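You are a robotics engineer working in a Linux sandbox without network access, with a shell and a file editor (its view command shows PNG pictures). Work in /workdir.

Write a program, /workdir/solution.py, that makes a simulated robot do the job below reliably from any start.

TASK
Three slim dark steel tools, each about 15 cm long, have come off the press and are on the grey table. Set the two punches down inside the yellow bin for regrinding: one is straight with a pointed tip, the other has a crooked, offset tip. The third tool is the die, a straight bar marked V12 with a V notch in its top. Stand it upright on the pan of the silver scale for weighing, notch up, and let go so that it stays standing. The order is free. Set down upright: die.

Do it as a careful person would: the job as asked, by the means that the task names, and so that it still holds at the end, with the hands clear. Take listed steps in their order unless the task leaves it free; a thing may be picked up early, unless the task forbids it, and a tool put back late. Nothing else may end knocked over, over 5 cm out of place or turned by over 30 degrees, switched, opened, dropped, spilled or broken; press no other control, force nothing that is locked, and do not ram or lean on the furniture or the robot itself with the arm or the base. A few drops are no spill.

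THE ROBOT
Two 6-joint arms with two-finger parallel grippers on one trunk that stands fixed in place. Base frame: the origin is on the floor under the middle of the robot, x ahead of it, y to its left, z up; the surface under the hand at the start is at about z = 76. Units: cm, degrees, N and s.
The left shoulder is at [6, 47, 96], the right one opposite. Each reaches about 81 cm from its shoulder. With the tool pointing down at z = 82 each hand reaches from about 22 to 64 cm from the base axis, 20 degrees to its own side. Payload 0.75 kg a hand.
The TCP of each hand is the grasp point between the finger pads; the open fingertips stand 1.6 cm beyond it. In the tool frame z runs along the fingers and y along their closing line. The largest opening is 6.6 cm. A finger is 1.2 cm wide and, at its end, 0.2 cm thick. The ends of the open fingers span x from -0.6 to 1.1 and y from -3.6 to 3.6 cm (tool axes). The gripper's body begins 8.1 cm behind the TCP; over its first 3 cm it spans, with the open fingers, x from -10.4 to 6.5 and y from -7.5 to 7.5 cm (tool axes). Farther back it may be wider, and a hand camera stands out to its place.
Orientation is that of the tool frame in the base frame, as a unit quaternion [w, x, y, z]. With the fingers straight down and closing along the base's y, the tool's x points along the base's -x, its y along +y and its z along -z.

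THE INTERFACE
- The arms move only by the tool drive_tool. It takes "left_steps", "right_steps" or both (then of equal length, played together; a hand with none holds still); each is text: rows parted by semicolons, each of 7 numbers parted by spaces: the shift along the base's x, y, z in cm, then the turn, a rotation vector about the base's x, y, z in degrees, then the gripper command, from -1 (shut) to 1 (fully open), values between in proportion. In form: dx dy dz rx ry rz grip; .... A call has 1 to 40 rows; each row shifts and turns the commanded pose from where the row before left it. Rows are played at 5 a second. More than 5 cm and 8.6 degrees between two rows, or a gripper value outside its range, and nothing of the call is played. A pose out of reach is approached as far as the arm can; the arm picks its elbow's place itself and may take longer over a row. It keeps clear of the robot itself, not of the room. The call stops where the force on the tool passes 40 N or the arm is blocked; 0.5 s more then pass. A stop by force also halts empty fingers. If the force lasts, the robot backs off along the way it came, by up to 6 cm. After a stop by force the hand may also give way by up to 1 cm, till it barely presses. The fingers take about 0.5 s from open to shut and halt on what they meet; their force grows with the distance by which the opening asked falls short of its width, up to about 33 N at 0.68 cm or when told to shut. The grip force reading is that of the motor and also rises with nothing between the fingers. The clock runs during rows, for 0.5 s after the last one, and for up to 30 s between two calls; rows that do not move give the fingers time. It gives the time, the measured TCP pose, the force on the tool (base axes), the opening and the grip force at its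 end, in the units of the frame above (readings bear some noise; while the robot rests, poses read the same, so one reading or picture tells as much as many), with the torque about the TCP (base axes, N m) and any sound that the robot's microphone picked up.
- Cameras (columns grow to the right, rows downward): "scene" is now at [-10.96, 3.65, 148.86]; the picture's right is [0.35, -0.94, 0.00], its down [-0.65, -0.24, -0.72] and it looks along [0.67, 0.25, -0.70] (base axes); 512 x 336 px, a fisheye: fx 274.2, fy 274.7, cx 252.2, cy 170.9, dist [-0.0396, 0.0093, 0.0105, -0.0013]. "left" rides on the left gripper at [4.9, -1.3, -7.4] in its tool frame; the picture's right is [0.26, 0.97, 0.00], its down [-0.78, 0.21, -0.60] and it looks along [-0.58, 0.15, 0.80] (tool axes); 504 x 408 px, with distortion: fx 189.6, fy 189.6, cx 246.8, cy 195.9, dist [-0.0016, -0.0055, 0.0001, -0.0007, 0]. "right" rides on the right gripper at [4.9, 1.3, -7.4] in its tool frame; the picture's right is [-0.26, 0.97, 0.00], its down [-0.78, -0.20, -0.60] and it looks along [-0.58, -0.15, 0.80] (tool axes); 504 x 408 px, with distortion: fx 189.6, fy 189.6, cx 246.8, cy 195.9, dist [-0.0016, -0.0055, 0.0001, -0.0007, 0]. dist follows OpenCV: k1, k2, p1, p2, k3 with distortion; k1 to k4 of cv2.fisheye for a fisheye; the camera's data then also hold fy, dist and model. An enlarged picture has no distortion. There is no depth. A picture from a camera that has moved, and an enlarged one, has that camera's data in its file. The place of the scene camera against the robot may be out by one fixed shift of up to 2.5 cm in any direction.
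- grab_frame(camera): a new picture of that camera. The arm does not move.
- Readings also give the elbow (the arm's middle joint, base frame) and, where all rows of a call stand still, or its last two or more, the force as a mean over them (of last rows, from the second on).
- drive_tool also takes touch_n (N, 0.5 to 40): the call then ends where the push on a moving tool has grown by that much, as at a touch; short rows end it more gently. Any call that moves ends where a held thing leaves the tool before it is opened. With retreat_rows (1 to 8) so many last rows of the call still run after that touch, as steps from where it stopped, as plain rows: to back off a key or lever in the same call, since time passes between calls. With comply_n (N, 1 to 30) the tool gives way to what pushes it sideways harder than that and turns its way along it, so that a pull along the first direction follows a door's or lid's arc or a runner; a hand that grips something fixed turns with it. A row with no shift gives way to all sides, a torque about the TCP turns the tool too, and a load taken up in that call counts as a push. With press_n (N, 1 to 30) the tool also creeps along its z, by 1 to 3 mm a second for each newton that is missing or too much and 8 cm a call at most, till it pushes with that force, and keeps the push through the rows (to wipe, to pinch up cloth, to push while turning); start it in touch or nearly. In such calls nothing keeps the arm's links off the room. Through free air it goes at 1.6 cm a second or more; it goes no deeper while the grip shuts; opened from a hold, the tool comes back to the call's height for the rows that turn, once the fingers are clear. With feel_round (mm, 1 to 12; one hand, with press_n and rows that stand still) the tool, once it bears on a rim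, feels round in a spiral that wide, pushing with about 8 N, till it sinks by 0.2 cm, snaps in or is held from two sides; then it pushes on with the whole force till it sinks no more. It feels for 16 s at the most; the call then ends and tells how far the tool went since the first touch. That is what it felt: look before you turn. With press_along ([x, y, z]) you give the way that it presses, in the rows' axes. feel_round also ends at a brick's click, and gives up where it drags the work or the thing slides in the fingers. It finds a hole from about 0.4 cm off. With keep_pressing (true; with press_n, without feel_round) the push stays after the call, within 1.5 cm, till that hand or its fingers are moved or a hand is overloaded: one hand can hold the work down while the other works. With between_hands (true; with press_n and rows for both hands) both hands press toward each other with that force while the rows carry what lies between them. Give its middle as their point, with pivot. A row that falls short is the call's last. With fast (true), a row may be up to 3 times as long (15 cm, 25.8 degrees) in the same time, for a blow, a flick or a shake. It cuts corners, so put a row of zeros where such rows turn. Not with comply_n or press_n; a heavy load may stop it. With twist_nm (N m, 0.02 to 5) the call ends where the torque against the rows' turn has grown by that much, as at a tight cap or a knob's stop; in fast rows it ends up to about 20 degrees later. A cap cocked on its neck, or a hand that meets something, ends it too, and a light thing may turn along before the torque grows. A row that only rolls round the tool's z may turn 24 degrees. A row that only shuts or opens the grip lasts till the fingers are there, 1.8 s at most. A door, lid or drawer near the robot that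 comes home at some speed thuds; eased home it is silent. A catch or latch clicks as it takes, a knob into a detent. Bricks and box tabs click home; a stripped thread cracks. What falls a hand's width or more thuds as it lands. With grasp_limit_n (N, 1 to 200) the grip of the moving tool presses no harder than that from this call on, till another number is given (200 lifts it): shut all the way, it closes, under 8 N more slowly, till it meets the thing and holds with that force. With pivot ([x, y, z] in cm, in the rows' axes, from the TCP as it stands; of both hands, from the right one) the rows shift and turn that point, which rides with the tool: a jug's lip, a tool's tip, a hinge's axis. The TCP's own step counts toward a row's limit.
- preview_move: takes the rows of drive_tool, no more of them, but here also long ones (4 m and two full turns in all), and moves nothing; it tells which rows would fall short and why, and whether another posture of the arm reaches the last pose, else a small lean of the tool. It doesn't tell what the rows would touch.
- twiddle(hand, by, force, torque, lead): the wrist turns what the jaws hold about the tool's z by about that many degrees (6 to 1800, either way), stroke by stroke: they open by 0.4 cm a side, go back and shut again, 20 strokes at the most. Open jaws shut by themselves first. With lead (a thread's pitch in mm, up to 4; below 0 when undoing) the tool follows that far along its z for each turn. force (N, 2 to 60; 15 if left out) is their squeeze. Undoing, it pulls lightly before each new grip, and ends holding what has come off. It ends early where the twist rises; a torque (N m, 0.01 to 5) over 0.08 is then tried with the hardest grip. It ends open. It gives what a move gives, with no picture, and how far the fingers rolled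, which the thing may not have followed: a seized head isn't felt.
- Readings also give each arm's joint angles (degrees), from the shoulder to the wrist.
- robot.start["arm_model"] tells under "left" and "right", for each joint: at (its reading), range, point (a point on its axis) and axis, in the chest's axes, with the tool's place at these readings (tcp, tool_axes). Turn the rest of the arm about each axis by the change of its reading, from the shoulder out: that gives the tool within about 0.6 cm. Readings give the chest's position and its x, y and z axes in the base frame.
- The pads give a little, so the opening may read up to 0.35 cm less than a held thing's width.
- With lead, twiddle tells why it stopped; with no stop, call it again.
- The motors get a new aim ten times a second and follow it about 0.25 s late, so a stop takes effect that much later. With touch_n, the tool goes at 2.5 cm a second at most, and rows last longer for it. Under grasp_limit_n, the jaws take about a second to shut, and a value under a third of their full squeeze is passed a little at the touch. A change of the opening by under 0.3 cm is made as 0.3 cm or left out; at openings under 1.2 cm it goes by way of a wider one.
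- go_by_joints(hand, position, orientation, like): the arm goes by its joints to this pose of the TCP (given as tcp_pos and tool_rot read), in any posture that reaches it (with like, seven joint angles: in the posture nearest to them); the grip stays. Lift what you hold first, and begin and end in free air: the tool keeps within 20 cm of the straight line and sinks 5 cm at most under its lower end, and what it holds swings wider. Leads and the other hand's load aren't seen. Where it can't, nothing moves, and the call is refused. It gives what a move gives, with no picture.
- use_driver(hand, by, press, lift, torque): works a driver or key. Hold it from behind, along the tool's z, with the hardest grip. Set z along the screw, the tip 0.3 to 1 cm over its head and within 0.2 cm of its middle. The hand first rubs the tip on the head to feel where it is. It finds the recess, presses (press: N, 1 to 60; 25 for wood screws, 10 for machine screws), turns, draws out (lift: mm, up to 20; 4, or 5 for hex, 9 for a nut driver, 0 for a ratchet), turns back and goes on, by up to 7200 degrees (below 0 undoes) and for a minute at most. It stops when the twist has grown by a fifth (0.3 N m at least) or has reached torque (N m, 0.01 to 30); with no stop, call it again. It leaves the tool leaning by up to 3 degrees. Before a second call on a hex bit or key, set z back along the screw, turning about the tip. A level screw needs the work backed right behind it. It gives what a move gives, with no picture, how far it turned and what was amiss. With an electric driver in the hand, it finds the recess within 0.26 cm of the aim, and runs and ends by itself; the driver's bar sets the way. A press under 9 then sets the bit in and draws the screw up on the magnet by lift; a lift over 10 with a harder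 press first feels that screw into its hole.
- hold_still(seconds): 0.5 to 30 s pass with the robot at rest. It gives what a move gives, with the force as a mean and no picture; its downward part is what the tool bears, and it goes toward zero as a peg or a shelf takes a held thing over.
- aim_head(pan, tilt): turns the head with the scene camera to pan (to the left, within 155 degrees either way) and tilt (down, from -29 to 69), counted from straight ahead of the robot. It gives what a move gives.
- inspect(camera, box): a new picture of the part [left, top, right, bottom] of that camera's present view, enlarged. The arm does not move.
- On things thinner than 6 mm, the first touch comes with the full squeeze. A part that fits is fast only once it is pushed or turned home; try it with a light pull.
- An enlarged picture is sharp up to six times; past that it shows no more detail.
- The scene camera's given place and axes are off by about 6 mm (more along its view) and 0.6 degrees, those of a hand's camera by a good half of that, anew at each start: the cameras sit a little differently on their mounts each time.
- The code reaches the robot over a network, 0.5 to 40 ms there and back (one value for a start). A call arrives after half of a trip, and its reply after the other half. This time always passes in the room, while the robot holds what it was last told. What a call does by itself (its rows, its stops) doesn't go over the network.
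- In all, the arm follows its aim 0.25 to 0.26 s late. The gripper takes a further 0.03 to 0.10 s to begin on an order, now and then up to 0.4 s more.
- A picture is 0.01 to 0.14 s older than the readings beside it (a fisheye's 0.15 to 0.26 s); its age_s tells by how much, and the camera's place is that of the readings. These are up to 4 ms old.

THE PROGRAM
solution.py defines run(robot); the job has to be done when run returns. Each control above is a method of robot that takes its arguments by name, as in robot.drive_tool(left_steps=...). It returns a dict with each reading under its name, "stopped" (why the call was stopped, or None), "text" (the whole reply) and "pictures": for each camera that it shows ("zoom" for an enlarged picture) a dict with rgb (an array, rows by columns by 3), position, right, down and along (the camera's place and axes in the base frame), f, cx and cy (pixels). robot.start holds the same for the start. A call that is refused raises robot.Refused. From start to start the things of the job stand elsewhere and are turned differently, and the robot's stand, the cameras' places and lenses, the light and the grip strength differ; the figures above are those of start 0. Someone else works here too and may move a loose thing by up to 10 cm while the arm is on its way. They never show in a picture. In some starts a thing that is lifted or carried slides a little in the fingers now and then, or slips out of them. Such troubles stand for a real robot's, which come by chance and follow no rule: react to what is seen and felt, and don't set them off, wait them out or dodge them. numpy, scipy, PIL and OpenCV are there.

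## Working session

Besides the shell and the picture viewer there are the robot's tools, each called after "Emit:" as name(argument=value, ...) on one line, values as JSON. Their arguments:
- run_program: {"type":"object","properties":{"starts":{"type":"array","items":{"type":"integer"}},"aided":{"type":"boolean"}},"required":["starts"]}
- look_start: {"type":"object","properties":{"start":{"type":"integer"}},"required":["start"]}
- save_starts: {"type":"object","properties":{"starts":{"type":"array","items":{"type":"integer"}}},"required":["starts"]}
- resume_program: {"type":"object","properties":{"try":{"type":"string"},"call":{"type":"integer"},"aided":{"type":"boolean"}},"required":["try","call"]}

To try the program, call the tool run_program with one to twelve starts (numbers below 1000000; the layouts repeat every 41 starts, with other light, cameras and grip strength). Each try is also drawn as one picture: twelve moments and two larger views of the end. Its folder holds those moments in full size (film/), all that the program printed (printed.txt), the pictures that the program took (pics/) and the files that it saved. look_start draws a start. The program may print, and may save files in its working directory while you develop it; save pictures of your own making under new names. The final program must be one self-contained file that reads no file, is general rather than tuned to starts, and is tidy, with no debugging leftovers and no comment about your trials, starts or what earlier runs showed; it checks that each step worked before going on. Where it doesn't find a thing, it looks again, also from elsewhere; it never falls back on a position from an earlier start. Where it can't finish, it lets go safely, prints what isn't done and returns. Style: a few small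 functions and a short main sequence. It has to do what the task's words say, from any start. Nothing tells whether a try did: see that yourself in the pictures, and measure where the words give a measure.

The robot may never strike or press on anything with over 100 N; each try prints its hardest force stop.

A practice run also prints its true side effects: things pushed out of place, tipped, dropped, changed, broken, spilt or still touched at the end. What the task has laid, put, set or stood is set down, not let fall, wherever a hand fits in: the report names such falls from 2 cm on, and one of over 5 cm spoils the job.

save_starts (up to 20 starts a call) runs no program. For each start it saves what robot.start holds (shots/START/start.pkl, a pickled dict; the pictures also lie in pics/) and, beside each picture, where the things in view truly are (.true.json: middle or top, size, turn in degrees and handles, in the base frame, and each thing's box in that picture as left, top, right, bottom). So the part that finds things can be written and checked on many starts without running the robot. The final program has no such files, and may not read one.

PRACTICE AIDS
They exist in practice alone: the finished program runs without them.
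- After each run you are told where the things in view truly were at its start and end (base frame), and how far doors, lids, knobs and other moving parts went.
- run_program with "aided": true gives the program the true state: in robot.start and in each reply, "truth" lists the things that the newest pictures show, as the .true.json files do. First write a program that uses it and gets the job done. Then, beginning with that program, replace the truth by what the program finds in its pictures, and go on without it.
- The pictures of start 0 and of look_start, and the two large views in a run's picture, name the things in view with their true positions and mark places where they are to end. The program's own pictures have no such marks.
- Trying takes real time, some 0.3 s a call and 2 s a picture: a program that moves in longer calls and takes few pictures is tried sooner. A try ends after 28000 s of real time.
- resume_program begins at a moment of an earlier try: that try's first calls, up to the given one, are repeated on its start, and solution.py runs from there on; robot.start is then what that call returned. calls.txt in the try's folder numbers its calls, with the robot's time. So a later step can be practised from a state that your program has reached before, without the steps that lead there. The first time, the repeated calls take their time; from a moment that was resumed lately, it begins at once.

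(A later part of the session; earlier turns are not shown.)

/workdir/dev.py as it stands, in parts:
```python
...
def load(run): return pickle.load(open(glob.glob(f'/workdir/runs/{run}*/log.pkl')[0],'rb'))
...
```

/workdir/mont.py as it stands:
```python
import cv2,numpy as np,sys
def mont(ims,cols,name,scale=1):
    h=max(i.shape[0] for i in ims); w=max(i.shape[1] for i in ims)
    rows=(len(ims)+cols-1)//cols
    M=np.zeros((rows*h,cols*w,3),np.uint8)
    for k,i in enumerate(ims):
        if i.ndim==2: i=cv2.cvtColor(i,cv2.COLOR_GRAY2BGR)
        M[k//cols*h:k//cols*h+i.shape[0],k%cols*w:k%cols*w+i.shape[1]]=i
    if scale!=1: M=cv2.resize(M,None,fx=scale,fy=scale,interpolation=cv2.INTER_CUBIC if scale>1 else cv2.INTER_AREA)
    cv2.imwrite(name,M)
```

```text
56 -12 [229.79 122.85] [346.12 222.52] (512, 512, 3) 1141.0 dict_keys(['stopped', 'text', '4.16 times; it has an f, cx and cy of its own', 'truth', 'pictures'])
56 12 [157.83 122.91] [274.16 222.47] (512, 512, 3) 1139.8 dict_keys(['stopped', 'text', '4.16 times; it has an f, cx and cy of its own', 'truth', 'pictures'])
56 36 [ 98.07 124.93] [210.63 221.95] (512, 512, 3) 1037.2 dict_keys(['stopped', 'text', '3.78 times; it has an f, cx and cy of its own', 'truth', 'pictures'])
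l cmd [ 28.  22. 106.] lag [-0.23  0.51  0.27 -0.29  1.27  0.46] [47.7 -5.6 96.   1.1 90.3 -1.8] [-7.8, 10.1, -7.1] 6.59 0.0 
r cmd [ 28. -26. 106.] lag [-0.38 -0.52  0.4   0.37  0.99 -0.74] [ 42.8 -11.3 101.7   0.9  90.1   3.4] [-7.0, -9.2, -6.8] 6.59 0.0

start 12: the program ran to its end; ended at 12 s after 18 calls; force stops 0; side effects: none; picture: runs/008_start12/film.png
truly, at the start (base frame, cm): straight punch middle [36.0, 36.0, 76.7], turned -90.0 degrees; parts bin middle [38.4, 13.5, 82.2], turned -104.0 degrees; offset punch middle [31.5, -9.0, 76.7], turned -171.0 degrees; bending die middle [37.9, -6.0, 83.5], turned -140.0 degrees; parts scale pan top [64.8, -10.0, 77.8], turned -90.0 degrees; parts scale tare button middle [54.4, -15.5, 77.9], slid to -0.0 (shut 0.0, open 0.2); bend key middle [54.5, -30.0, 84.3], slid to -0.0 (shut 0.0, open 0.5)
truly, at the end (base frame, cm): straight punch middle [36.0, 36.0, 76.7], turned -90.0 degrees; parts bin middle [38.4, 13.5, 82.2], turned -104.0 degrees; offset punch middle [31.5, -9.0, 76.7], turned -171.0 degrees; bending die middle [37.9, -6.0, 83.5], turned -140.0 degrees; parts scale pan top [64.8, -10.0, 77.8], turned -90.0 degrees; bend key middle [54.5, -30.0, 84.3], slid to -0.0 (shut 0.0, open 0.5); microfibre cloth middle [35.7, -44.2, 76.3], its own corners [[24.8, -32.9, 76.3], [24.3, -54.4, 76.4], [45.9, -55.0, 76.3], [46.5, -33.6, 76.4]], 100% lying open; belt stop key middle [54.5, -44.0, 84.3], slid to -0.0 (shut 0.0, open 0.5); parts scale tare button middle [54.4, -15.5, 77.9], slid to -0.0 (shut 0.0, open 0.2); control switch middle [63.2, -30.0, 84.7], turned to 45.0 degrees (shut -45.0, open 45.0); counter reset key middle [54.5, -51.0, 84.3], slid to -0.0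 (shut 0.0, open 0.5); angle dial middle [63.2, -38.5, 84.7], turned to -50.0 degrees (shut -50.0, open 50.0)
truly, parts that move: parts scale tare button slides from 0 (shut) to 2 (open) mm: -0 at the start, -0 to -0 on the way, -0 at the end; bend key slides from 0 (shut) to 5 (open) mm: -0 at the start, -0 to -0 on the way, -0 at the end; counter reset key slides from 0 (shut) to 5 (open) mm: -0 at the start, -0 to -0 on the way, -0 at the end; belt stop key slides from 0 (shut) to 5 (open) mm: -0 at the start, -0 to -0 on the way, -0 at the end; back gauge switch turns from -45 (shut) to 45 (open) degrees: -45 at the start, -45 to -45 on the way, -45 at the end; regrip switch turns from -45 (shut) to 45 (open) degrees: -45 at the start, -45 to -45 on the way, -45 at the end; angle dial turns from -50 (shut) to 50 (open) degrees: -50 at the start, -50 to -50 on the way, -50 at the end; control switch turns from -45 (shut) to 45 (open) degrees: 45 at the start, 45 to 45 on the way, 45 at the end
l cmd [ 30.  48. 108.] lag [ 0.09 -0.06  0.06 -0.46  0.69 -0.23] [ -2.6 -21.7 108.    0.4  94.5  -2.8] [11.1, -0.3, 7.1] 6.6 0.0 
r cmd [ 30. -48. 108.] lag [0.33 0.03 0.43 0.92 0.57 0.  ] [ -2.9 -21.2 106.9   0.8  95.1  -2.9] [10.0, 0.0, 6.2] 6.6 0.0 
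32 -36 [300.83 171.37] [425.87 292.88] (512, 512, 3) 800.1 dict_keys(['stopped', 'text', '2.92 times; it has an f, cx and cy of its own', 'truth', 'pictures'])
32 -12 [226.53 171.35] [360.43 294.68] (512, 512, 3) 916.2 dict_keys(['stopped', 'text', '3.34 times; it has an f, cx and cy of its own', 'truth', 'pictures'])
32 12 [144.17 171.31] [278.08 294.71] (512, 512, 3) 915.4 dict_keys(['stopped', 'text', '3.34 times; it has an f, cx and cy of its own', 'truth', 'pictures'])
32 36 [ 78.73 171.24] [203.9  292.81] (512, 512, 3) 794.6 dict_keys(['stopped', 'text', '2.90 times; it has an f, cx and cy of its own', 'truth', 'pictures'])
56 -36 [293.65 125.06] [406.24 222.09] (512, 512, 3) 1030.2 dict_keys(['stopped', 'text', '3.76 times; it has an f, cx and cy of its own', 'truth', 'pictures'])
56 -12 [230.16 123.07] [346.48 222.65] (512, 512, 3) 1151.0 dict_keys(['stopped', 'text', '4.20 times; it has an f, cx and cy of its own', 'truth', 'pictures'])
56 12 [158.2  123.04] [274.53 222.68] (512, 512, 3) 1149.8 dict_keys(['stopped', 'text', '4.19 times; it has an f, cx and cy of its own', 'truth', 'pictures'])
56 36 [ 98.43 124.96] [211.11 222.04] (512, 512, 3) 1029.2 dict_keys(['stopped', 'text', '3.75 times; it has an f, cx and cy of its own', 'truth', 'pictures'])
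l cmd [ 28.  22. 106.] lag [-0.27  0.55  0.15 -0.23  0.87  0.46] [47.9 -5.9 96.5  0.7 89.8 -1.6] [-8.0, 9.5, -6.0] 6.6 0.0 
r cmd [ 28. -26. 106.] lag [-0.36 -0.59  0.58  0.33  1.1  -0.59] [ 42.7 -11.4 101.4   0.9  90.5   3.3] [-7.7, -7.2, -4.9] 6.6 0.1

start 16: the program ran to its end; ended at 12 s after 18 calls; force stops 0; side effects: none; picture: runs/008_start16/film.png
truly, at the start (base frame, cm): straight punch middle [36.0, 26.0, 76.7], turned -90.0 degrees; parts bin middle [29.5, 2.5, 82.2], turned 5.0 degrees; offset punch middle [31.5, -19.0, 76.7], turned -171.0 degrees; bending die middle [39.7, -32.9, 83.5], turned -116.0 degrees; parts scale pan top [64.8, -20.0, 77.8], turned -90.0 degrees; bend key middle [54.5, -40.0, 84.3], slid to -0.0 (shut 0.0, open 0.5); parts scale tare button middle [54.4, -25.5, 77.9], slid to -0.0 (shut 0.0, open 0.2); belt run key middle [54.5, -47.0, 84.3], slid to -0.0 (shut 0.0, open 0.5); control switch middle [63.2, -40.0, 84.7], turned to 45.0 degrees (shut -45.0, open 45.0); parts scale middle [63.0, -20.0, 76.9], turned -90.0 degrees; belt stop key middle [54.5, -54.0, 84.3], slid to -0.0 (shut 0.0, open 0.5); angle dial middle [63.2, -48.5, 84.7], turned to -50.0 degrees (shut -50.0, open 50.0); gauge slider middle [70.7, 9.6, 92.0], slid to 0.0 (shut 0.0, open 9.8); microfibre cloth middle [35.7, -54.2, 76.3], its own corners [[24.8, -42.9, 76.3], [24.3, -64.4, 76.4], [45.9, -65.0, 76.3], [46.4, -43.6, 76.4]], 100% lying open
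truly, at the end (base frame, cm): straight punch middle [36.0, 26.0, 76.7], turned -90.0 degrees; parts bin middle [29.5, 2.5, 82.2], turned 5.0 degrees; offset punch middle [31.5, -19.0, 76.7], turned -171.0 degrees; bending die middle [39.7, -32.9, 83.5], turned -116.0 degrees; parts scale pan top [64.8, -20.0, 77.8], turned -90.0 degrees; parts scale tare button middle [54.4, -25.5, 77.9], slid to -0.0 (shut 0.0, open 0.2); belt run key middle [54.5, -47.0, 84.3], slid to -0.0 (shut 0.0, open 0.5); microfibre cloth middle [35.7, -54.2, 76.3], its own corners [[24.8, -42.9, 76.3], [24.3, -64.4, 76.4], [45.9, -65.0, 76.3], [46.4, -43.6, 76.4]], 100% lying open; control switch middle [63.2, -40.0, 84.7], turned to 45.0 degrees (shut -45.0, open 45.0); angle bracket middle [56.8, 37.0, 78.7], turned -87.0 degrees; belt stop key middle [54.5, -54.0, 84.3], slid to -0.0 (shut 0.0, open 0.5)
truly, parts that move: bend key slides from 0 (shut) to 5 (open) mm: -0 at the start, -0 to -0 on the way, -0 at the end; parts scale tare button slides from 0 (shut) to 2 (open) mm: -0 at the start, -0 to -0 on the way, -0 at the end; belt run key slides from 0 (shut) to 5 (open) mm: -0 at the start, -0 to -0 on the way, -0 at the end; control switch turns from -45 (shut) to 45 (open) degrees: 45 at the start, 45 to 45 on the way, 45 at the end; belt stop key slides from 0 (shut) to 5 (open) mm: -0 at the start, -0 to -0 on the way, -0 at the end; angle dial turns from -50 (shut) to 50 (open) degrees: -50 at the start, -50 to -50 on the way, -50 at the end; gauge slider slides from 0 (shut) to 98 (open) mm: 0 at the start, 0 to 0 on the way, 0 at the end; counter reset key slides from 0 (shut) to 5 (open) mm: -0 at the start, -0 to -0 on the way, -0 at the end
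l cmd [ 30.  48. 108.] lag [ 0.21  0.    0.38 -1.03  0.69 -0.11] [ -3.2 -21.4 107.1   1.   95.1  -3.3] [9.5, 0.3, 1.8] 6.59 0.1 
r cmd [ 30. -48. 108.] lag [0.35 0.08 0.04 0.46 0.34 0.11] [ -2.6 -21.5 107.8   0.5  94.   -2.7] [11.1, -0.3, 5.9] 6.59 0.1 
32 -36 [300.7  171.18] [425.77 292.71] (512, 512, 3) 800.1 dict_keys(['stopped', 'text', '2.92 times; it has an f, cx and cy of its own', 'truth', 'pictures'])
32 -12 [226.44 171.18] [360.34 294.54] (512, 512, 3) 916.2 dict_keys(['stopped', 'text', '3.34 times; it has an f, cx and cy of its own', 'truth', 'pictures'])
32 12 [144.09 171.17] [277.99 294.55] (512, 512, 3) 922.6 dict_keys(['stopped', 'text', '3.36 times; it has an f, cx and cy of its own', 'truth', 'pictures'])
32 36 [ 78.66 171.15] [203.77 292.69] (512, 512, 3) 794.6 dict_keys(['stopped', 'text', '2.90 times; it has an f, cx and cy of its own', 'truth', 'pictures'])
56 -36 [293.51 124.87] [406.13 221.92] (512, 512, 3) 1031.1 dict_keys(['stopped', 'text', '3.76 times; it has an f, cx and cy of its own', 'truth', 'pictures'])
56 -12 [230.05 122.9 ] [346.36 222.51] (512, 512, 3) 1151.0 dict_keys(['stopped', 'text', '4.20 times; it has an f, cx and cy of its own', 'truth', 'pictures'])
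56 12 [158.09 122.9 ] [274.41 222.51] (512, 512, 3) 1149.8 dict_keys(['stopped', 'text', '4.19 times; it has an f, cx and cy of its own', 'truth', 'pictures'])
56 36 [ 98.32 124.85] [210.97 221.9 ] (512, 512, 3) 1037.2 dict_keys(['stopped', 'text', '3.78 times; it has an f, cx and cy of its own', 'truth', 'pictures'])
l cmd [ 28.  22. 106.] lag [-0.25  0.6   0.4  -0.24  1.12  0.46] [47.7 -5.8 96.   1.  90.5 -1.9] [-9.0, 10.0, -6.6] 6.59 0.1 
r cmd [ 28. -26. 106.] lag [-0.4  -0.26  0.32  0.31  0.48 -0.48] [ 43.4 -11.2 101.8   0.6  89.6   3.8] [-7.9, -7.6, -5.9] 6.59 0.0

start 17: the program ran to its end; ended at 12 s after 18 calls; force stops 0; side effects: none; picture: runs/008_start17/film.png
truly, at the start (base frame, cm): straight punch middle [41.0, 31.0, 76.7], turned -90.0 degrees; parts bin middle [46.6, 8.3, 82.2], turned 95.0 degrees; offset punch middle [36.5, -14.0, 76.7], turned -171.0 degrees; bending die middle [48.7, -15.4, 83.5], turned 16.0 degrees; parts scale pan top [69.8, -15.0, 77.8], turned -90.0 degrees
truly, at the end (base frame, cm): straight punch middle [41.0, 31.0, 76.7], turned -90.0 degrees; parts bin middle [46.6, 8.3, 82.2], turned 95.0 degrees; offset punch middle [36.5, -14.0, 76.7], turned -171.0 degrees; bending die middle [48.7, -15.4, 83.5], turned 16.0 degrees; parts scale pan top [69.8, -15.0, 77.8], turned -90.0 degrees; bend key middle [59.5, -35.0, 84.3], slid to -0.0 (shut 0.0, open 0.5); microfibre cloth middle [40.7, -49.2, 76.3], its own corners [[29.8, -37.9, 76.3], [29.3, -59.4, 76.4], [50.9, -60.0, 76.3], [51.5, -38.6, 76.4]], 100% lying open; parts scale tare button middle [59.4, -20.5, 77.9], slid to -0.0 (shut 0.0, open 0.2); belt stop key middle [59.5, -49.0, 84.3], slid to -0.0 (shut 0.0, open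 0.5)
truly, parts that move: belt stop key slides from 0 (shut) to 5 (open) mm: -0 at the start, -0 to -0 on the way, -0 at the end; belt run key slides from 0 (shut) to 5 (open) mm: -0 at the start, -0 to -0 on the way, -0 at the end; counter reset key slides from 0 (shut) to 5 (open) mm: -0 at the start, -0 to -0 on the way, -0 at the end; bend key slides from 0 (shut) to 5 (open) mm: -0 at the start, -0 to -0 on the way, -0 at the end; back gauge switch turns from -45 (shut) to 45 (open) degrees: -45 at the start, -45 to -45 on the way, -45 at the end; regrip switch turns from -45 (shut) to 45 (open) degrees: -45 at the start, -45 to -45 on the way, -45 at the end; parts scale tare button slides from 0 (shut) to 2 (open) mm: -0 at the start, -0 to -0 on the way, -0 at the end
l cmd [ 30.  48. 108.] lag [-0.09 -0.02  0.11 -0.57  0.69 -0.11] [ -2.9 -22.1 108.2   0.6  94.7  -3. ] [4.9, 0.0, -1.7] 6.61 0.0 
r cmd [ 30. -48. 108.] lag [0.01 0.06 0.13 0.57 0.11 0.23] [ -2.7 -22.2 108.2   0.6  94.2  -2.9] [6.8, 0.7, 4.1] 6.61 0.0 
32 -36 [300.46 171.19] [425.64 292.76] (512, 512, 3) 800.1 dict_keys(['stopped', 'text', '2.92 times; it has an f, cx and cy of its own', 'truth', 'pictures'])
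32 -12 [226.3  171.26] [360.2  294.68] (512, 512, 3) 916.2 dict_keys(['stopped', 'text', '3.34 times; it has an f, cx and cy of its own', 'truth', 'pictures'])
32 12 [143.95 171.32] [277.85 294.64] (512, 512, 3) 914.6 dict_keys(['stopped', 'text', '3.34 times; it has an f, cx and cy of its own', 'truth', 'pictures'])
32 36 [ 78.51 171.35] [203.53 292.86] (512, 512, 3) 794.6 dict_keys(['stopped', 'text', '2.90 times; it has an f, cx and cy of its own', 'truth', 'pictures'])
56 -36 [293.24 124.9 ] [405.93 221.99] (512, 512, 3) 1042.3 dict_keys(['stopped', 'text', '3.80 times; it has an f, cx and cy of its own', 'truth', 'pictures'])
56 -12 [229.84 122.99] [346.16 222.64] (512, 512, 3) 1141.0 dict_keys(['stopped', 'text', '4.16 times; it has an f, cx and cy of its own', 'truth', 'pictures'])
56 12 [157.88 123.04] [274.2  222.61] (512, 512, 3) 1139.8 dict_keys(['stopped', 'text', '4.16 times; it has an f, cx and cy of its own', 'truth', 'pictures'])
56 36 [ 98.12 125.04] [210.7  222.07] (512, 512, 3) 1036.2 dict_keys(['stopped', 'text', '3.78 times; it has an f, cx and cy of its own', 'truth', 'pictures'])
l cmd [ 28.  22. 106.] lag [-0.18  0.72  0.47 -0.28  1.02  0.46] [47.5 -6.  96.   1.  90.5 -2. ] [-8.7, 9.9, -7.2] 6.61 0.1 
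r cmd [ 28. -26. 106.] lag [-0.12 -0.53  0.35  0.3   0.84 -0.38] [ 42.6 -11.1 101.6   0.8  89.9   2.9] [-5.4, -6.4, -4.6] 6.61 0.0

start 18: the program ran to its end; ended at 13 s after 18 calls; force stops 0; side effects: none; picture: runs/008_start18/film.png
truly, at the start (base frame, cm): straight punch middle [36.0, 36.0, 76.7], turned -90.0 degrees; parts bin middle [35.9, 12.3, 82.2], turned 174.0 degrees; offset punch middle [31.5, -9.0, 76.7], turned -171.0 degrees; bending die middle [37.1, -6.2, 83.5], turned -89.0 degrees; parts scale pan top [64.8, -10.0, 77.8], turned -90.0 degrees; parts scale tare button middle [54.4, -15.5, 77.9], slid to -0.0 (shut 0.0, open 0.2); bend key middle [54.5, -30.0, 84.3], slid to -0.0 (shut 0.0, open 0.5)
truly, at the end (base frame, cm): straight punch middle [36.0, 36.0, 76.7], turned -90.0 degrees; parts bin middle [35.9, 12.3, 82.2], turned 174.0 degrees; offset punch middle [31.5, -9.0, 76.7], turned -171.0 degrees; bending die middle [37.1, -6.2, 83.5], turned -89.0 degrees; parts scale pan top [64.8, -10.0, 77.8], turned -90.0 degrees; bend key middle [54.5, -30.0, 84.3], slid to -0.0 (shut 0.0, open 0.5); microfibre cloth middle [35.7, -44.2, 76.3], its own corners [[24.8, -32.9, 76.3], [24.3, -54.4, 76.4], [45.9, -55.0, 76.3], [46.5, -33.6, 76.4]], 100% lying open; belt run key middle [54.5, -37.0, 84.3], slid to -0.0 (shut 0.0, open 0.5); belt stop key middle [54.5, -44.0, 84.3], slid to -0.0 (shut 0.0, open 0.5); parts scale tare button middle [54.4, -15.5, 77.9], slid to -0.0 (shut 0.0, open 0.2); control switch middle [63.2, -30.0, 84.7], turned to 45.0 degrees (shut -45.0, open 45.0); counter reset key middle [54.5, -51.0, 84.3], slid to -0.0 (shut 0.0, open 0.5); angle dial middle [63.2, -38.5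, 84.7], turned to -50.0 degrees (shut -50.0, open 50.0)
truly, parts that move: parts scale tare button slides from 0 (shut) to 2 (open) mm: -0 at the start, -0 to -0 on the way, -0 at the end; bend key slides from 0 (shut) to 5 (open) mm: -0 at the start, -0 to -0 on the way, -0 at the end; counter reset key slides from 0 (shut) to 5 (open) mm: -0 at the start, -0 to -0 on the way, -0 at the end; belt stop key slides from 0 (shut) to 5 (open) mm: -0 at the start, -0 to -0 on the way, -0 at the end; belt run key slides from 0 (shut) to 5 (open) mm: -0 at the start, -0 to -0 on the way, -0 at the end; back gauge switch turns from -45 (shut) to 45 (open) degrees: -45 at the start, -45 to -45 on the way, -45 at the end; regrip switch turns from -45 (shut) to 45 (open) degrees: -45 at the start, -45 to -45 on the way, -45 at the end; angle dial turns from -50 (shut) to 50 (open) degrees: -50 at the start, -50 to -50 on the way, -50 at the end
l cmd [ 30.  48. 108.] lag [ 0.14 -0.12  0.26 -0.57  1.03 -0.11] [ -2.5 -21.4 107.4   0.5  95.1  -2.6] [9.2, 0.1, 7.8] 6.6 0.1 
r cmd [ 30. -48. 108.] lag [ 0.12 -0.05  0.4   0.8   0.69  0.  ] [ -3.1 -21.6 107.2   0.8  95.2  -3.1] [9.5, -0.4, 7.2] 6.6 0.0 
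32 -36 [300.92 170.78] [425.89 292.27] (512, 512, 3) 800.1 dict_keys(['stopped', 'text', '2.92 times; it has an f, cx and cy of its own', 'truth', 'pictures'])
32 -12 [226.57 170.7 ] [360.46 294.03] (512, 512, 3) 916.2 dict_keys(['stopped', 'text', '3.34 times; it has an f, cx and cy of its own', 'truth', 'pictures'])
32 12 [144.23 170.63] [278.12 294.08] (512, 512, 3) 915.4 dict_keys(['stopped', 'text', '3.34 times; it has an f, cx and cy of its own', 'truth', 'pictures'])
32 36 [ 78.8  170.57] [203.98 292.15] (512, 512, 3) 794.6 dict_keys(['stopped', 'text', '2.90 times; it has an f, cx and cy of its own', 'truth', 'pictures'])
56 -36 [293.76 124.46] [406.32 221.46] (512, 512, 3) 1031.1 dict_keys(['stopped', 'text', '3.76 times; it has an f, cx and cy of its own', 'truth', 'pictures'])
56 -12 [230.24 122.42] [346.56 221.99] (512, 512, 3) 1151.0 dict_keys(['stopped', 'text', '4.20 times; it has an f, cx and cy of its own', 'truth', 'pictures'])
56 12 [158.28 122.37] [274.6  222.03] (512, 512, 3) 1149.8 dict_keys(['stopped', 'text', '4.19 times; it has an f, cx and cy of its own', 'truth', 'pictures'])
56 36 [ 98.5  124.29] [211.21 221.36] (512, 512, 3) 1030.2 dict_keys(['stopped', 'text', '3.76 times; it has an f, cx and cy of its own', 'truth', 'pictures'])
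l cmd [ 28.  22. 106.] lag [-0.23  0.55  0.29 -0.12  0.82  0.46] [47.9 -5.8 96.1  0.7 90.1 -1.7] [-7.5, 7.8, -4.5] 6.6 0.1 
r cmd [ 28. -26. 106.] lag [-0.35 -0.37  0.41  0.6   0.7  -0.27] [ 43.  -11.4 101.7   0.9  89.7   3.3] [-7.4, -7.3, -7.1] 6.6 0.2

start 19: the program ran to its end; ended at 12 s after 18 calls; force stops 0; side effects: none; picture: runs/008_start19/film.png
truly, at the start (base frame, cm): straight punch middle [36.0, 31.0, 76.7], turned -90.0 degrees; parts bin middle [30.9, 3.0, 82.2], turned -93.0 degrees; offset punch middle [31.5, -14.0, 76.7], turned -171.0 degrees; bending die middle [42.3, -10.0, 83.5], turned 33.0 degrees; parts scale pan top [64.8, -15.0, 77.8], turned -90.0 degrees; parts scale tare button middle [54.4, -20.5, 77.9], slid to -0.0 (shut 0.0, open 0.2); bend key middle [54.5, -35.0, 84.3], slid to -0.0 (shut 0.0, open 0.5)
truly, at the end (base frame, cm): straight punch middle [36.0, 31.0, 76.7], turned -90.0 degrees; parts bin middle [30.9, 3.0, 82.2], turned -93.0 degrees; offset punch middle [31.5, -14.0, 76.7], turned -171.0 degrees; bending die middle [42.3, -10.0, 83.5], turned 33.0 degrees; parts scale pan top [64.8, -15.0, 77.8], turned -90.0 degrees; belt run key middle [54.5, -42.0, 84.3], slid to -0.0 (shut 0.0, open 0.5); microfibre cloth middle [35.7, -49.2, 76.3], its own corners [[24.8, -37.9, 76.3], [24.3, -59.4, 76.4], [45.9, -60.0, 76.3], [46.5, -38.6, 76.4]], 100% lying open; parts scale tare button middle [54.4, -20.5, 77.9], slid to -0.0 (shut 0.0, open 0.2); belt stop key middle [54.5, -49.0, 84.3], slid to -0.0 (shut 0.0, open 0.5); control switch middle [63.2, -35.0, 84.7], turned to 45.0 degrees (shut -45.0, open 45.0)
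truly, parts that move: parts scale tare button slides from 0 (shut) to 2 (open) mm: -0 at the start, -0 to -0 on the way, -0 at the end; bend key slides from 0 (shut) to 5 (open) mm: -0 at the start, -0 to -0 on the way, -0 at the end; belt stop key slides from 0 (shut) to 5 (open) mm: -0 at the start, -0 to -0 on the way, -0 at the end; belt run key slides from 0 (shut) to 5 (open) mm: -0 at the start, -0 to -0 on the way, -0 at the end; counter reset key slides from 0 (shut) to 5 (open) mm: -0 at the start, -0 to -0 on the way, -0 at the end; back gauge switch turns from -45 (shut) to 45 (open) degrees: -45 at the start, -45 to -45 on the way, -45 at the end; regrip switch turns from -45 (shut) to 45 (open) degrees: -45 at the start, -45 to -45 on the way, -45 at the end; angle dial turns from -50 (shut) to 50 (open) degrees: -50 at the start, -50 to -50 on the way, -50 at the end
l cmd [ 30.  48. 108.] lag [ 0.17 -0.17  0.36 -0.8   0.46 -0.11] [ -2.6 -21.6 107.3   0.8  94.9  -2.7] [11.3, -1.2, 5.8] 6.59 0.1 
r cmd [ 30. -48. 108.] lag [0.   0.1  0.27 0.8  0.46 0.11] [ -2.8 -21.9 107.7   0.7  94.8  -2.9] [0.8, 0.6, -4.0] 6.59 0.2 
32 -36 [300.49 171.3 ] [425.65 292.86] (512, 512, 3) 800.1 dict_keys(['stopped', 'text', '2.92 times; it has an f, cx and cy of its own', 'truth', 'pictures'])
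32 -12 [226.31 171.37] [360.21 294.76] (512, 512, 3) 916.2 dict_keys(['stopped', 'text', '3.34 times; it has an f, cx and cy of its own', 'truth', 'pictures'])
32 12 [143.97 171.42] [277.87 294.73] (512, 512, 3) 914.6 dict_keys(['stopped', 'text', '3.34 times; it has an f, cx and cy of its own', 'truth', 'pictures'])
32 36 [ 78.54 171.43] [203.56 292.93] (512, 512, 3) 794.6 dict_keys(['stopped', 'text', '2.90 times; it has an f, cx and cy of its own', 'truth', 'pictures'])
56 -36 [293.27 125.01] [405.95 222.09] (512, 512, 3) 1041.3 dict_keys(['stopped', 'text', '3.80 times; it has an f, cx and cy of its own', 'truth', 'pictures'])
56 -12 [229.86 123.09] [346.18 222.73] (512, 512, 3) 1141.0 dict_keys(['stopped', 'text', '4.16 times; it has an f, cx and cy of its own', 'truth', 'pictures'])
56 12 [157.91 123.13] [274.22 222.71] (512, 512, 3) 1139.8 dict_keys(['stopped', 'text', '4.16 times; it has an f, cx and cy of its own', 'truth', 'pictures'])
56 36 [ 98.16 125.12] [210.74 222.15] (512, 512, 3) 1036.2 dict_keys(['stopped', 'text', '3.78 times; it has an f, cx and cy of its own', 'truth', 'pictures'])
l cmd [ 28.  22. 106.] lag [-0.2   0.6   0.46 -0.44  0.96  0.46] [47.6 -5.9 95.9  1.  90.4 -2. ] [-7.8, 10.2, -6.3] 6.59 0.0 
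r cmd [ 28. -26. 106.] lag [-0.24 -0.5   0.54  0.26  0.95 -0.48] [ 42.7 -11.  101.2   0.9  90.4   3.1] [-7.9, -9.1, -6.7] 6.59 0.0

start 21: the program ran to its end; ended at 12 s after 18 calls; force stops 0; side effects: none; picture: runs/008_start21/film.png
truly, at the start (base frame, cm): straight punch middle [41.0, 31.0, 76.7], turned -90.0 degrees; parts bin middle [40.1, 7.2, 82.2], turned 174.0 degrees; offset punch middle [36.5, -14.0, 76.7], turned -171.0 degrees; bending die middle [48.8, -21.2, 83.5], turned -90.0 degrees; parts scale pan top [69.8, -15.0, 77.8], turned -90.0 degrees; bend key middle [59.5, -35.0, 84.3], slid to -0.0 (shut 0.0, open 0.5); parts scale tare button middle [59.4, -20.5, 77.9], slid to -0.0 (shut 0.0, open 0.2); belt run key middle [59.5, -42.0, 84.3], slid to -0.0 (shut 0.0, open 0.5)
truly, at the end (base frame, cm): straight punch middle [41.0, 31.0, 76.7], turned -90.0 degrees; parts bin middle [40.1, 7.2, 82.2], turned 174.0 degrees; offset punch middle [36.5, -14.0, 76.7], turned -171.0 degrees; bending die middle [48.8, -21.2, 83.5], turned -90.0 degrees; parts scale pan top [69.8, -15.0, 77.8], turned -90.0 degrees; microfibre cloth middle [40.7, -49.2, 76.3], its own corners [[29.8, -37.9, 76.3], [29.3, -59.4, 76.4], [50.9, -60.0, 76.3], [51.5, -38.6, 76.4]], 100% lying open; parts scale tare button middle [59.4, -20.5, 77.9], slid to -0.0 (shut 0.0, open 0.2); belt stop key middle [59.5, -49.0, 84.3], slid to -0.0 (shut 0.0, open 0.5)
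truly, parts that move: bend key slides from 0 (shut) to 5 (open) mm: -0 at the start, -0 to -0 on the way, -0 at the end; parts scale tare button slides from 0 (shut) to 2 (open) mm: -0 at the start, -0 to -0 on the way, -0 at the end; belt run key slides from 0 (shut) to 5 (open) mm: -0 at the start, -0 to -0 on the way, -0 at the end; belt stop key slides from 0 (shut) to 5 (open) mm: -0 at the start, -0 to -0 on the way, -0 at the end; counter reset key slides from 0 (shut) to 5 (open) mm: -0 at the start, -0 to -0 on the way, -0 at the end; back gauge switch turns from -45 (shut) to 45 (open) degrees: -45 at the start, -45 to -45 on the way, -45 at the end
l cmd [ 30.  48. 108.] lag [ 0.09 -0.29  0.11 -0.69  0.8  -0.23] [ -2.3 -21.7 107.8   0.7  94.7  -2.5] [9.2, 0.2, 1.5] 6.59 0.0 
r cmd [ 30. -48. 108.] lag [ 0.16 -0.21  0.3   0.57  0.57  0.  ] [ -3.4 -21.6 107.4   0.6  94.8  -3.4] [11.5, 1.1, 5.8] 6.59 0.1 
32 -36 [300.64 170.8 ] [425.73 292.33] (512, 512, 3) 800.1 dict_keys(['stopped', 'text', '2.92 times; it has an f, cx and cy of its own', 'truth', 'pictures'])
32 -12 [226.41 170.8 ] [360.3  294.18] (512, 512, 3) 916.2 dict_keys(['stopped', 'text', '3.34 times; it has an f, cx and cy of its own', 'truth', 'pictures'])
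32 12 [144.08 170.81] [277.96 294.18] (512, 512, 3) 922.6 dict_keys(['stopped', 'text', '3.36 times; it has an f, cx and cy of its own', 'truth', 'pictures'])
32 36 [ 78.65 170.82] [203.71 292.34] (512, 512, 3) 794.6 dict_keys(['stopped', 'text', '2.90 times; it has an f, cx and cy of its own', 'truth', 'pictures'])
56 -36 [293.45 124.5 ] [406.08 221.54] (512, 512, 3) 1031.1 dict_keys(['stopped', 'text', '3.76 times; it has an f, cx and cy of its own', 'truth', 'pictures'])
56 -12 [230.   122.53] [346.32 222.14] (512, 512, 3) 1151.0 dict_keys(['stopped', 'text', '4.20 times; it has an f, cx and cy of its own', 'truth', 'pictures'])
56 12 [158.05 122.54] [274.36 222.14] (512, 512, 3) 1149.8 dict_keys(['stopped', 'text', '4.19 times; it has an f, cx and cy of its own', 'truth', 'pictures'])
56 36 [ 98.28 124.52] [210.9  221.55] (512, 512, 3) 1037.2 dict_keys(['stopped', 'text', '3.78 times; it has an f, cx and cy of its own', 'truth', 'pictures'])
l cmd [ 28.  22. 106.] lag [-0.13  0.37  0.37 -0.29  1.27  0.46] [47.6 -5.3 95.5  1.2 90.5 -1.9] [-7.8, 10.4, -6.9] 6.59 0.1 
r cmd [ 28. -26. 106.] lag [-0.37 -0.24  0.28  0.31  0.48 -0.27] [ 43.4 -11.1 101.8   0.7  89.6   3.7] [-3.2, -3.8, -1.3] 6.59 0.0

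start 22: the program ran to its end; ended at 12 s after 18 calls; force stops 0; side effects: none; picture: runs/008_start22/film.png
truly, at the start (base frame, cm): straight punch middle [36.0, 36.0, 76.7], turned -90.0 degrees; parts bin middle [31.4, 9.3, 82.2], turned 81.0 degrees; offset punch middle [31.5, -9.0, 76.7], turned -171.0 degrees; bending die middle [29.6, -21.7, 83.5], turned 146.0 degrees; parts scale pan top [64.8, -10.0, 77.8], turned -90.0 degrees; gauge slider middle [70.7, 19.7, 92.0], slid to 0.0 (shut 0.0, open 9.8); parts scale tare button middle [54.4, -15.5, 77.9], slid to -0.0 (shut 0.0, open 0.2); bend key middle [54.5, -30.0, 84.3], slid to -0.0 (shut 0.0, open 0.5)
truly, at the end (base frame, cm): straight punch middle [36.0, 36.0, 76.7], turned -90.0 degrees; parts bin middle [31.4, 9.3, 82.2], turned 81.0 degrees; offset punch middle [31.5, -9.0, 76.7], turned -171.0 degrees; bending die middle [29.6, -21.7, 83.5], turned 146.0 degrees; parts scale pan top [64.8, -10.0, 77.8], turned -90.0 degrees; bend key middle [54.5, -30.0, 84.3], slid to -0.0 (shut 0.0, open 0.5); microfibre cloth middle [35.7, -44.2, 76.3], its own corners [[24.8, -32.9, 76.3], [24.3, -54.4, 76.4], [45.9, -55.0, 76.3], [46.5, -33.6, 76.4]], 100% lying open; belt stop key middle [54.5, -44.0, 84.3], slid to -0.0 (shut 0.0, open 0.5); parts scale tare button middle [54.4, -15.5, 77.9], slid to -0.0 (shut 0.0, open 0.2); control switch middle [63.2, -30.0, 84.7], turned to 45.0 degrees (shut -45.0, open 45.0); counter reset key middle [54.5, -51.0, 84.3], slid to -0.0 (shut 0.0, open 0.5); angle dial middle [63.2, -38.5, 84.7], turned to -50.0 degrees (shut -50.0, open 50.0)
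truly, parts that move: gauge slider slides from 0 (shut) to 98 (open) mm: 0 at the start, 0 to 0 on the way, 0 at the end; parts scale tare button slides from 0 (shut) to 2 (open) mm: -0 at the start, -0 to -0 on the way, -0 at the end; bend key slides from 0 (shut) to 5 (open) mm: -0 at the start, -0 to -0 on the way, -0 at the end; counter reset key slides from 0 (shut) to 5 (open) mm: -0 at the start, -0 to -0 on the way, -0 at the end; belt stop key slides from 0 (shut) to 5 (open) mm: -0 at the start, -0 to -0 on the way, -0 at the end; back gauge switch turns from -45 (shut) to 45 (open) degrees: -45 at the start, -45 to -45 on the way, -45 at the end; regrip switch turns from -45 (shut) to 45 (open) degrees: -45 at the start, -45 to -45 on the way, -45 at the end; angle dial turns from -50 (shut) to 50 (open) degrees: -50 at the start, -50 to -50 on the way, -50 at the end
l cmd [ 30.  48. 108.] lag [ 0.29 -0.02  0.02 -0.57  0.57 -0.23] [ -2.8 -21.4 107.8   0.6  94.3  -3. ] [12.1, 0.1, 4.8] 6.6 0.1 
r cmd [ 30. -48. 108.] lag [ 0.18 -0.15  0.46  0.92  0.92 -0.11] [ -3.4 -21.4 106.9   0.8  95.4  -3.3] [11.0, 0.2, 8.0] 6.6 0.1 
32 -36 [300.46 170.82] [425.62 292.38] (512, 512, 3) 800.1 dict_keys(['stopped', 'text', '2.92 times; it has an f, cx and cy of its own', 'truth', 'pictures'])
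32 -12 [226.3  170.87] [360.19 294.29] (512, 512, 3) 916.2 dict_keys(['stopped', 'text', '3.34 times; it has an f, cx and cy of its own', 'truth', 'pictures'])
32 12 [143.96 170.93] [277.85 294.25] (512, 512, 3) 914.6 dict_keys(['stopped', 'text', '3.34 times; it has an f, cx and cy of its own', 'truth', 'pictures'])
32 36 [ 78.53 170.98] [203.53 292.48] (512, 512, 3) 794.6 dict_keys(['stopped', 'text', '2.90 times; it has an f, cx and cy of its own', 'truth', 'pictures'])
56 -36 [293.24 124.53] [405.93 221.6 ] (512, 512, 3) 1042.3 dict_keys(['stopped', 'text', '3.80 times; it has an f, cx and cy of its own', 'truth', 'pictures'])
56 -12 [229.84 122.61] [346.16 222.25] (512, 512, 3) 1141.0 dict_keys(['stopped', 'text', '4.16 times; it has an f, cx and cy of its own', 'truth', 'pictures'])
56 12 [157.89 122.65] [274.2  222.22] (512, 512, 3) 1139.8 dict_keys(['stopped', 'text', '4.16 times; it has an f, cx and cy of its own', 'truth', 'pictures'])
56 36 [ 98.13 124.67] [210.7  221.68] (512, 512, 3) 1037.2 dict_keys(['stopped', 'text', '3.78 times; it has an f, cx and cy of its own', 'truth', 'pictures'])
l cmd [ 28.  22. 106.] lag [-0.3   0.33  0.26 -0.08  0.92  0.71] [48.1 -5.5 95.9  0.8 90.2 -1.2] [-8.6, 9.5, -5.7] 6.6 0.1 
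r cmd [ 28. -26. 106.] lag [-0.07 -0.57  0.7   0.6   0.71 -0.59] [ 42.4 -11.2 101.    0.9  90.4   3. ] [-8.3, -8.3, -7.2] 6.6 0.1

start 28: the program ran to its end; ended at 12 s after 18 calls; force stops 0; side effects: none; picture: runs/008_start28/film.png
truly, at the start (base frame, cm): straight punch middle [36.0, 31.0, 76.7], turned -90.0 degrees; parts bin middle [36.3, 5.7, 82.2], turned 85.0 degrees; offset punch middle [31.5, -14.0, 76.7], turned -171.0 degrees; bending die middle [25.9, -26.0, 83.5], turned -149.0 degrees; parts scale pan top [64.8, -15.0, 77.8], turned -90.0 degrees; bend key middle [54.5, -35.0, 84.3], slid to -0.0 (shut 0.0, open 0.5); parts scale tare button middle [54.4, -20.5, 77.9], slid to -0.0 (shut 0.0, open 0.2)
truly, at the end (base frame, cm): straight punch middle [36.0, 31.0, 76.7], turned -90.0 degrees; parts bin middle [36.3, 5.7, 82.2], turned 85.0 degrees; offset punch middle [31.5, -14.0, 76.7], turned -171.0 degrees; bending die middle [25.9, -26.0, 83.5], turned -149.0 degrees; parts scale pan top [64.8, -15.0, 77.8], turned -90.0 degrees; belt run key middle [54.5, -42.0, 84.3], slid to -0.0 (shut 0.0, open 0.5); microfibre cloth middle [35.7, -49.2, 76.3], its own corners [[24.8, -37.9, 76.3], [24.3, -59.4, 76.4], [45.9, -60.0, 76.3], [46.5, -38.6, 76.4]], 100% lying open; parts scale tare button middle [54.4, -20.5, 77.9], slid to -0.0 (shut 0.0, open 0.2); belt stop key middle [54.5, -49.0, 84.3], slid to -0.0 (shut 0.0, open 0.5); control switch middle [63.2, -35.0, 84.7], turned to 45.0 degrees (shut -45.0, open 45.0)
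truly, parts that move: bend key slides from 0 (shut) to 5 (open) mm: -0 at the start, -0 to -0 on the way, -0 at the end; parts scale tare button slides from 0 (shut) to 2 (open) mm: -0 at the start, -0 to -0 on the way, -0 at the end; back gauge switch turns from -45 (shut) to 45 (open) degrees: -45 at the start, -45 to -45 on the way, -45 at the end; regrip switch turns from -45 (shut) to 45 (open) degrees: -45 at the start, -45 to -45 on the way, -45 at the end; angle dial turns from -50 (shut) to 50 (open) degrees: -50 at the start, -50 to -50 on the way, -50 at the end; control switch turns from -45 (shut) to 45 (open) degrees: 45 at the start, 45 to 45 on the way, 45 at the end; belt stop key slides from 0 (shut) to 5 (open) mm: -0 at the start, -0 to -0 on the way, -0 at the end; belt run key slides from 0 (shut) to 5 (open) mm: -0 at the start, -0 to -0 on the way, -0 at the end
l cmd [ 30.  48. 108.] lag [ 0.16 -0.08  0.42 -0.8   0.57 -0.23] [ -2.8 -21.6 107.2   0.8  95.1  -3. ] [9.9, -0.1, 7.7] 6.6 0.1 
r cmd [ 30. -48. 108.] lag [ 0.16 -0.05  0.09  0.34  0.57  0.11] [ -2.8 -21.6 107.8   0.4  94.5  -2.9] [12.2, 0.0, 7.1] 6.6 0.1 
32 -36 [300.31 170.76] [425.53 292.35] (512, 512, 3) 800.1 dict_keys(['stopped', 'text', '2.92 times; it has an f, cx and cy of its own', 'truth', 'pictures'])
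32 -12 [226.2  170.85] [360.1  294.31] (512, 512, 3) 916.2 dict_keys(['stopped', 'text', '3.34 times; it has an f, cx and cy of its own', 'truth', 'pictures'])
32 12 [143.86 170.95] [277.75 294.24] (512, 512, 3) 914.6 dict_keys(['stopped', 'text', '3.34 times; it has an f, cx and cy of its own', 'truth', 'pictures'])
32 36 [ 78.44 171.04] [203.38 292.51] (512, 512, 3) 794.6 dict_keys(['stopped', 'text', '2.90 times; it has an f, cx and cy of its own', 'truth', 'pictures'])
56 -36 [293.07 124.49] [405.8  221.57] (512, 512, 3) 1042.3 dict_keys(['stopped', 'text', '3.80 times; it has an f, cx and cy of its own', 'truth', 'pictures'])
56 -12 [229.7  122.59] [346.02 222.26] (512, 512, 3) 1141.0 dict_keys(['stopped', 'text', '4.16 times; it has an f, cx and cy of its own', 'truth', 'pictures'])
56 12 [157.75 122.67] [274.06 222.21] (512, 512, 3) 1139.8 dict_keys(['stopped', 'text', '4.16 times; it has an f, cx and cy of its own', 'truth', 'pictures'])
56 36 [ 98.   124.71] [210.52 221.71] (512, 512, 3) 1025.2 dict_keys(['stopped', 'text', '3.74 times; it has an f, cx and cy of its own', 'truth', 'pictures'])
l cmd [ 28.  22. 106.] lag [-0.35  0.67  0.5  -0.49  0.86  0.56] [47.8 -6.2 96.2  1.  90.3 -1.7] [-8.3, 10.1, -6.9] 6.6 0.1 
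r cmd [ 28. -26. 106.] lag [-0.4  -0.41  0.36  0.21  0.44 -0.48] [ 43.2 -11.4 101.9   0.6  89.7   3.7] [-9.0, -9.0, -6.1] 6.6 0.1

start 30: the program ran to its end; ended at 12 s after 18 calls; force stops 0; side effects: none; picture: runs/008_start30/film.png
truly, at the start (base frame, cm): straight punch middle [36.0, 36.0, 76.7], turned -90.0 degrees; parts bin middle [31.8, 17.1, 82.2], turned 100.0 degrees; offset punch middle [31.5, -9.0, 76.7], turned -171.0 degrees; bending die middle [37.8, -14.4, 83.5], turned -14.0 degrees; parts scale pan top [64.8, -10.0, 77.8], turned -90.0 degrees; parts scale tare button middle [54.4, -15.5, 77.9], slid to -0.0 (shut 0.0, open 0.2); bend key middle [54.5, -30.0, 84.3], slid to -0.0 (shut 0.0, open 0.5); gauge slider middle [70.7, 19.6, 92.0], slid to 0.0 (shut 0.0, open 9.8); belt run key middle [54.5, -37.0, 84.3], slid to -0.0 (shut 0.0, open 0.5)
truly, at the end (base frame, cm): straight punch middle [36.0, 36.0, 76.7], turned -90.0 degrees; parts bin middle [31.8, 17.1, 82.2], turned 100.0 degrees; offset punch middle [31.5, -9.0, 76.7], turned -171.0 degrees; bending die middle [37.8, -14.4, 83.5], turned -14.0 degrees; parts scale pan top [64.8, -10.0, 77.8], turned -90.0 degrees; microfibre cloth middle [35.7, -44.2, 76.3], its own corners [[24.8, -32.9, 76.3], [24.3, -54.4, 76.4], [45.9, -55.0, 76.3], [46.4, -33.6, 76.4]], 100% lying open; belt stop key middle [54.5, -44.0, 84.3], slid to -0.0 (shut 0.0, open 0.5); parts scale tare button middle [54.4, -15.5, 77.9], slid to -0.0 (shut 0.0, open 0.2); control switch middle [63.2, -30.0, 84.7], turned to 45.0 degrees (shut -45.0, open 45.0); counter reset key middle [54.5, -51.0, 84.3], slid to -0.0 (shut 0.0, open 0.5); angle dial middle [63.2, -38.5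, 84.7], turned to -50.0 degrees (shut -50.0, open 50.0)
truly, parts that move: parts scale tare button slides from 0 (shut) to 2 (open) mm: -0 at the start, -0 to -0 on the way, -0 at the end; bend key slides from 0 (shut) to 5 (open) mm: -0 at the start, -0 to -0 on the way, -0 at the end; gauge slider slides from 0 (shut) to 98 (open) mm: 0 at the start, 0 to 0 on the way, 0 at the end; belt run key slides from 0 (shut) to 5 (open) mm: -0 at the start, -0 to -0 on the way, -0 at the end; belt stop key slides from 0 (shut) to 5 (open) mm: -0 at the start, -0 to -0 on the way, -0 at the end; counter reset key slides from 0 (shut) to 5 (open) mm: -0 at the start, -0 to -0 on the way, -0 at the end; back gauge switch turns from -45 (shut) to 45 (open) degrees: -45 at the start, -45 to -45 on the way, -45 at the end; regrip switch turns from -45 (shut) to 45 (open) degrees: -45 at the start, -45 to -45 on the way, -45 at the end
l cmd [ 30.  48. 108.] lag [ 0.15 -0.01  0.42 -0.57  0.46 -0.11] [ -2.8 -21.7 107.3   0.5  95.   -2.9] [12.1, -0.3, 3.1] 6.59 0.1 
r cmd [ 30. -48. 108.] lag [0.31 0.36 0.24 0.69 0.34 0.  ] [ -2.  -21.6 107.5   0.7  94.5  -2.1] [7.1, -0.2, 3.2] 6.59 0.0 
32 -36 [300.95 171.26] [425.92 292.73] (512, 512, 3) 800.1 dict_keys(['stopped', 'text', '2.92 times; it has an f, cx and cy of its own', 'truth', 'pictures'])
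32 -12 [226.59 171.2 ] [360.48 294.48] (512, 512, 3) 916.2 dict_keys(['stopped', 'text', '3.34 times; it has an f, cx and cy of its own', 'truth', 'pictures'])
32 12 [144.25 171.11] [278.14 294.54] (512, 512, 3) 915.4 dict_keys(['stopped', 'text', '3.34 times; it has an f, cx and cy of its own', 'truth', 'pictures'])
32 36 [ 78.82 171.02] [204.03 292.6 ] (512, 512, 3) 789.9 dict_keys(['stopped', 'text', '2.88 times; it has an f, cx and cy of its own', 'truth', 'pictures'])
56 -36 [293.8  124.94] [406.34 221.94] (512, 512, 3) 1031.1 dict_keys(['stopped', 'text', '3.76 times; it has an f, cx and cy of its own', 'truth', 'pictures'])
56 -12 [230.27 122.92] [346.58 222.46] (512, 512, 3) 1151.0 dict_keys(['stopped', 'text', '4.20 times; it has an f, cx and cy of its own', 'truth', 'pictures'])
56 12 [158.32 122.85] [274.63 222.51] (512, 512, 3) 1149.8 dict_keys(['stopped', 'text', '4.19 times; it has an f, cx and cy of its own', 'truth', 'pictures'])
56 36 [ 98.55 124.75] [211.26 221.83] (512, 512, 3) 1030.2 dict_keys(['stopped', 'text', '3.76 times; it has an f, cx and cy of its own', 'truth', 'pictures'])
l cmd [ 28.  22. 106.] lag [-0.24  0.39  0.44 -0.53  0.75  0.82] [48.  -5.8 95.9  0.9 90.1 -1.3] [-7.9, 9.2, -5.6] 6.59 0.1 
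r cmd [ 28. -26. 106.] lag [-0.6  -0.57  0.59  0.3   0.84 -0.74] [ 43.1 -11.8 101.8   0.8  90.4   3.7] [-9.5, -9.0, -7.7] 6.59 0.1
```

```bash
cd /workdir
python3 - <<'E'
from dev import *
L=load('008_start17')
P=[o['pictures']['zoom'] for n,k,o in L if n=='inspect']
ims=[np.clip(p['rgb'][...,::-1]*1.6,0,255).astype(np.uint8) for p in P]
mont([ims[i] for i in (9,8,7,6,5,4,3,2,0,1,10,11)],4,'v/a.png',0.7)
E
```

```text
(no output)
```

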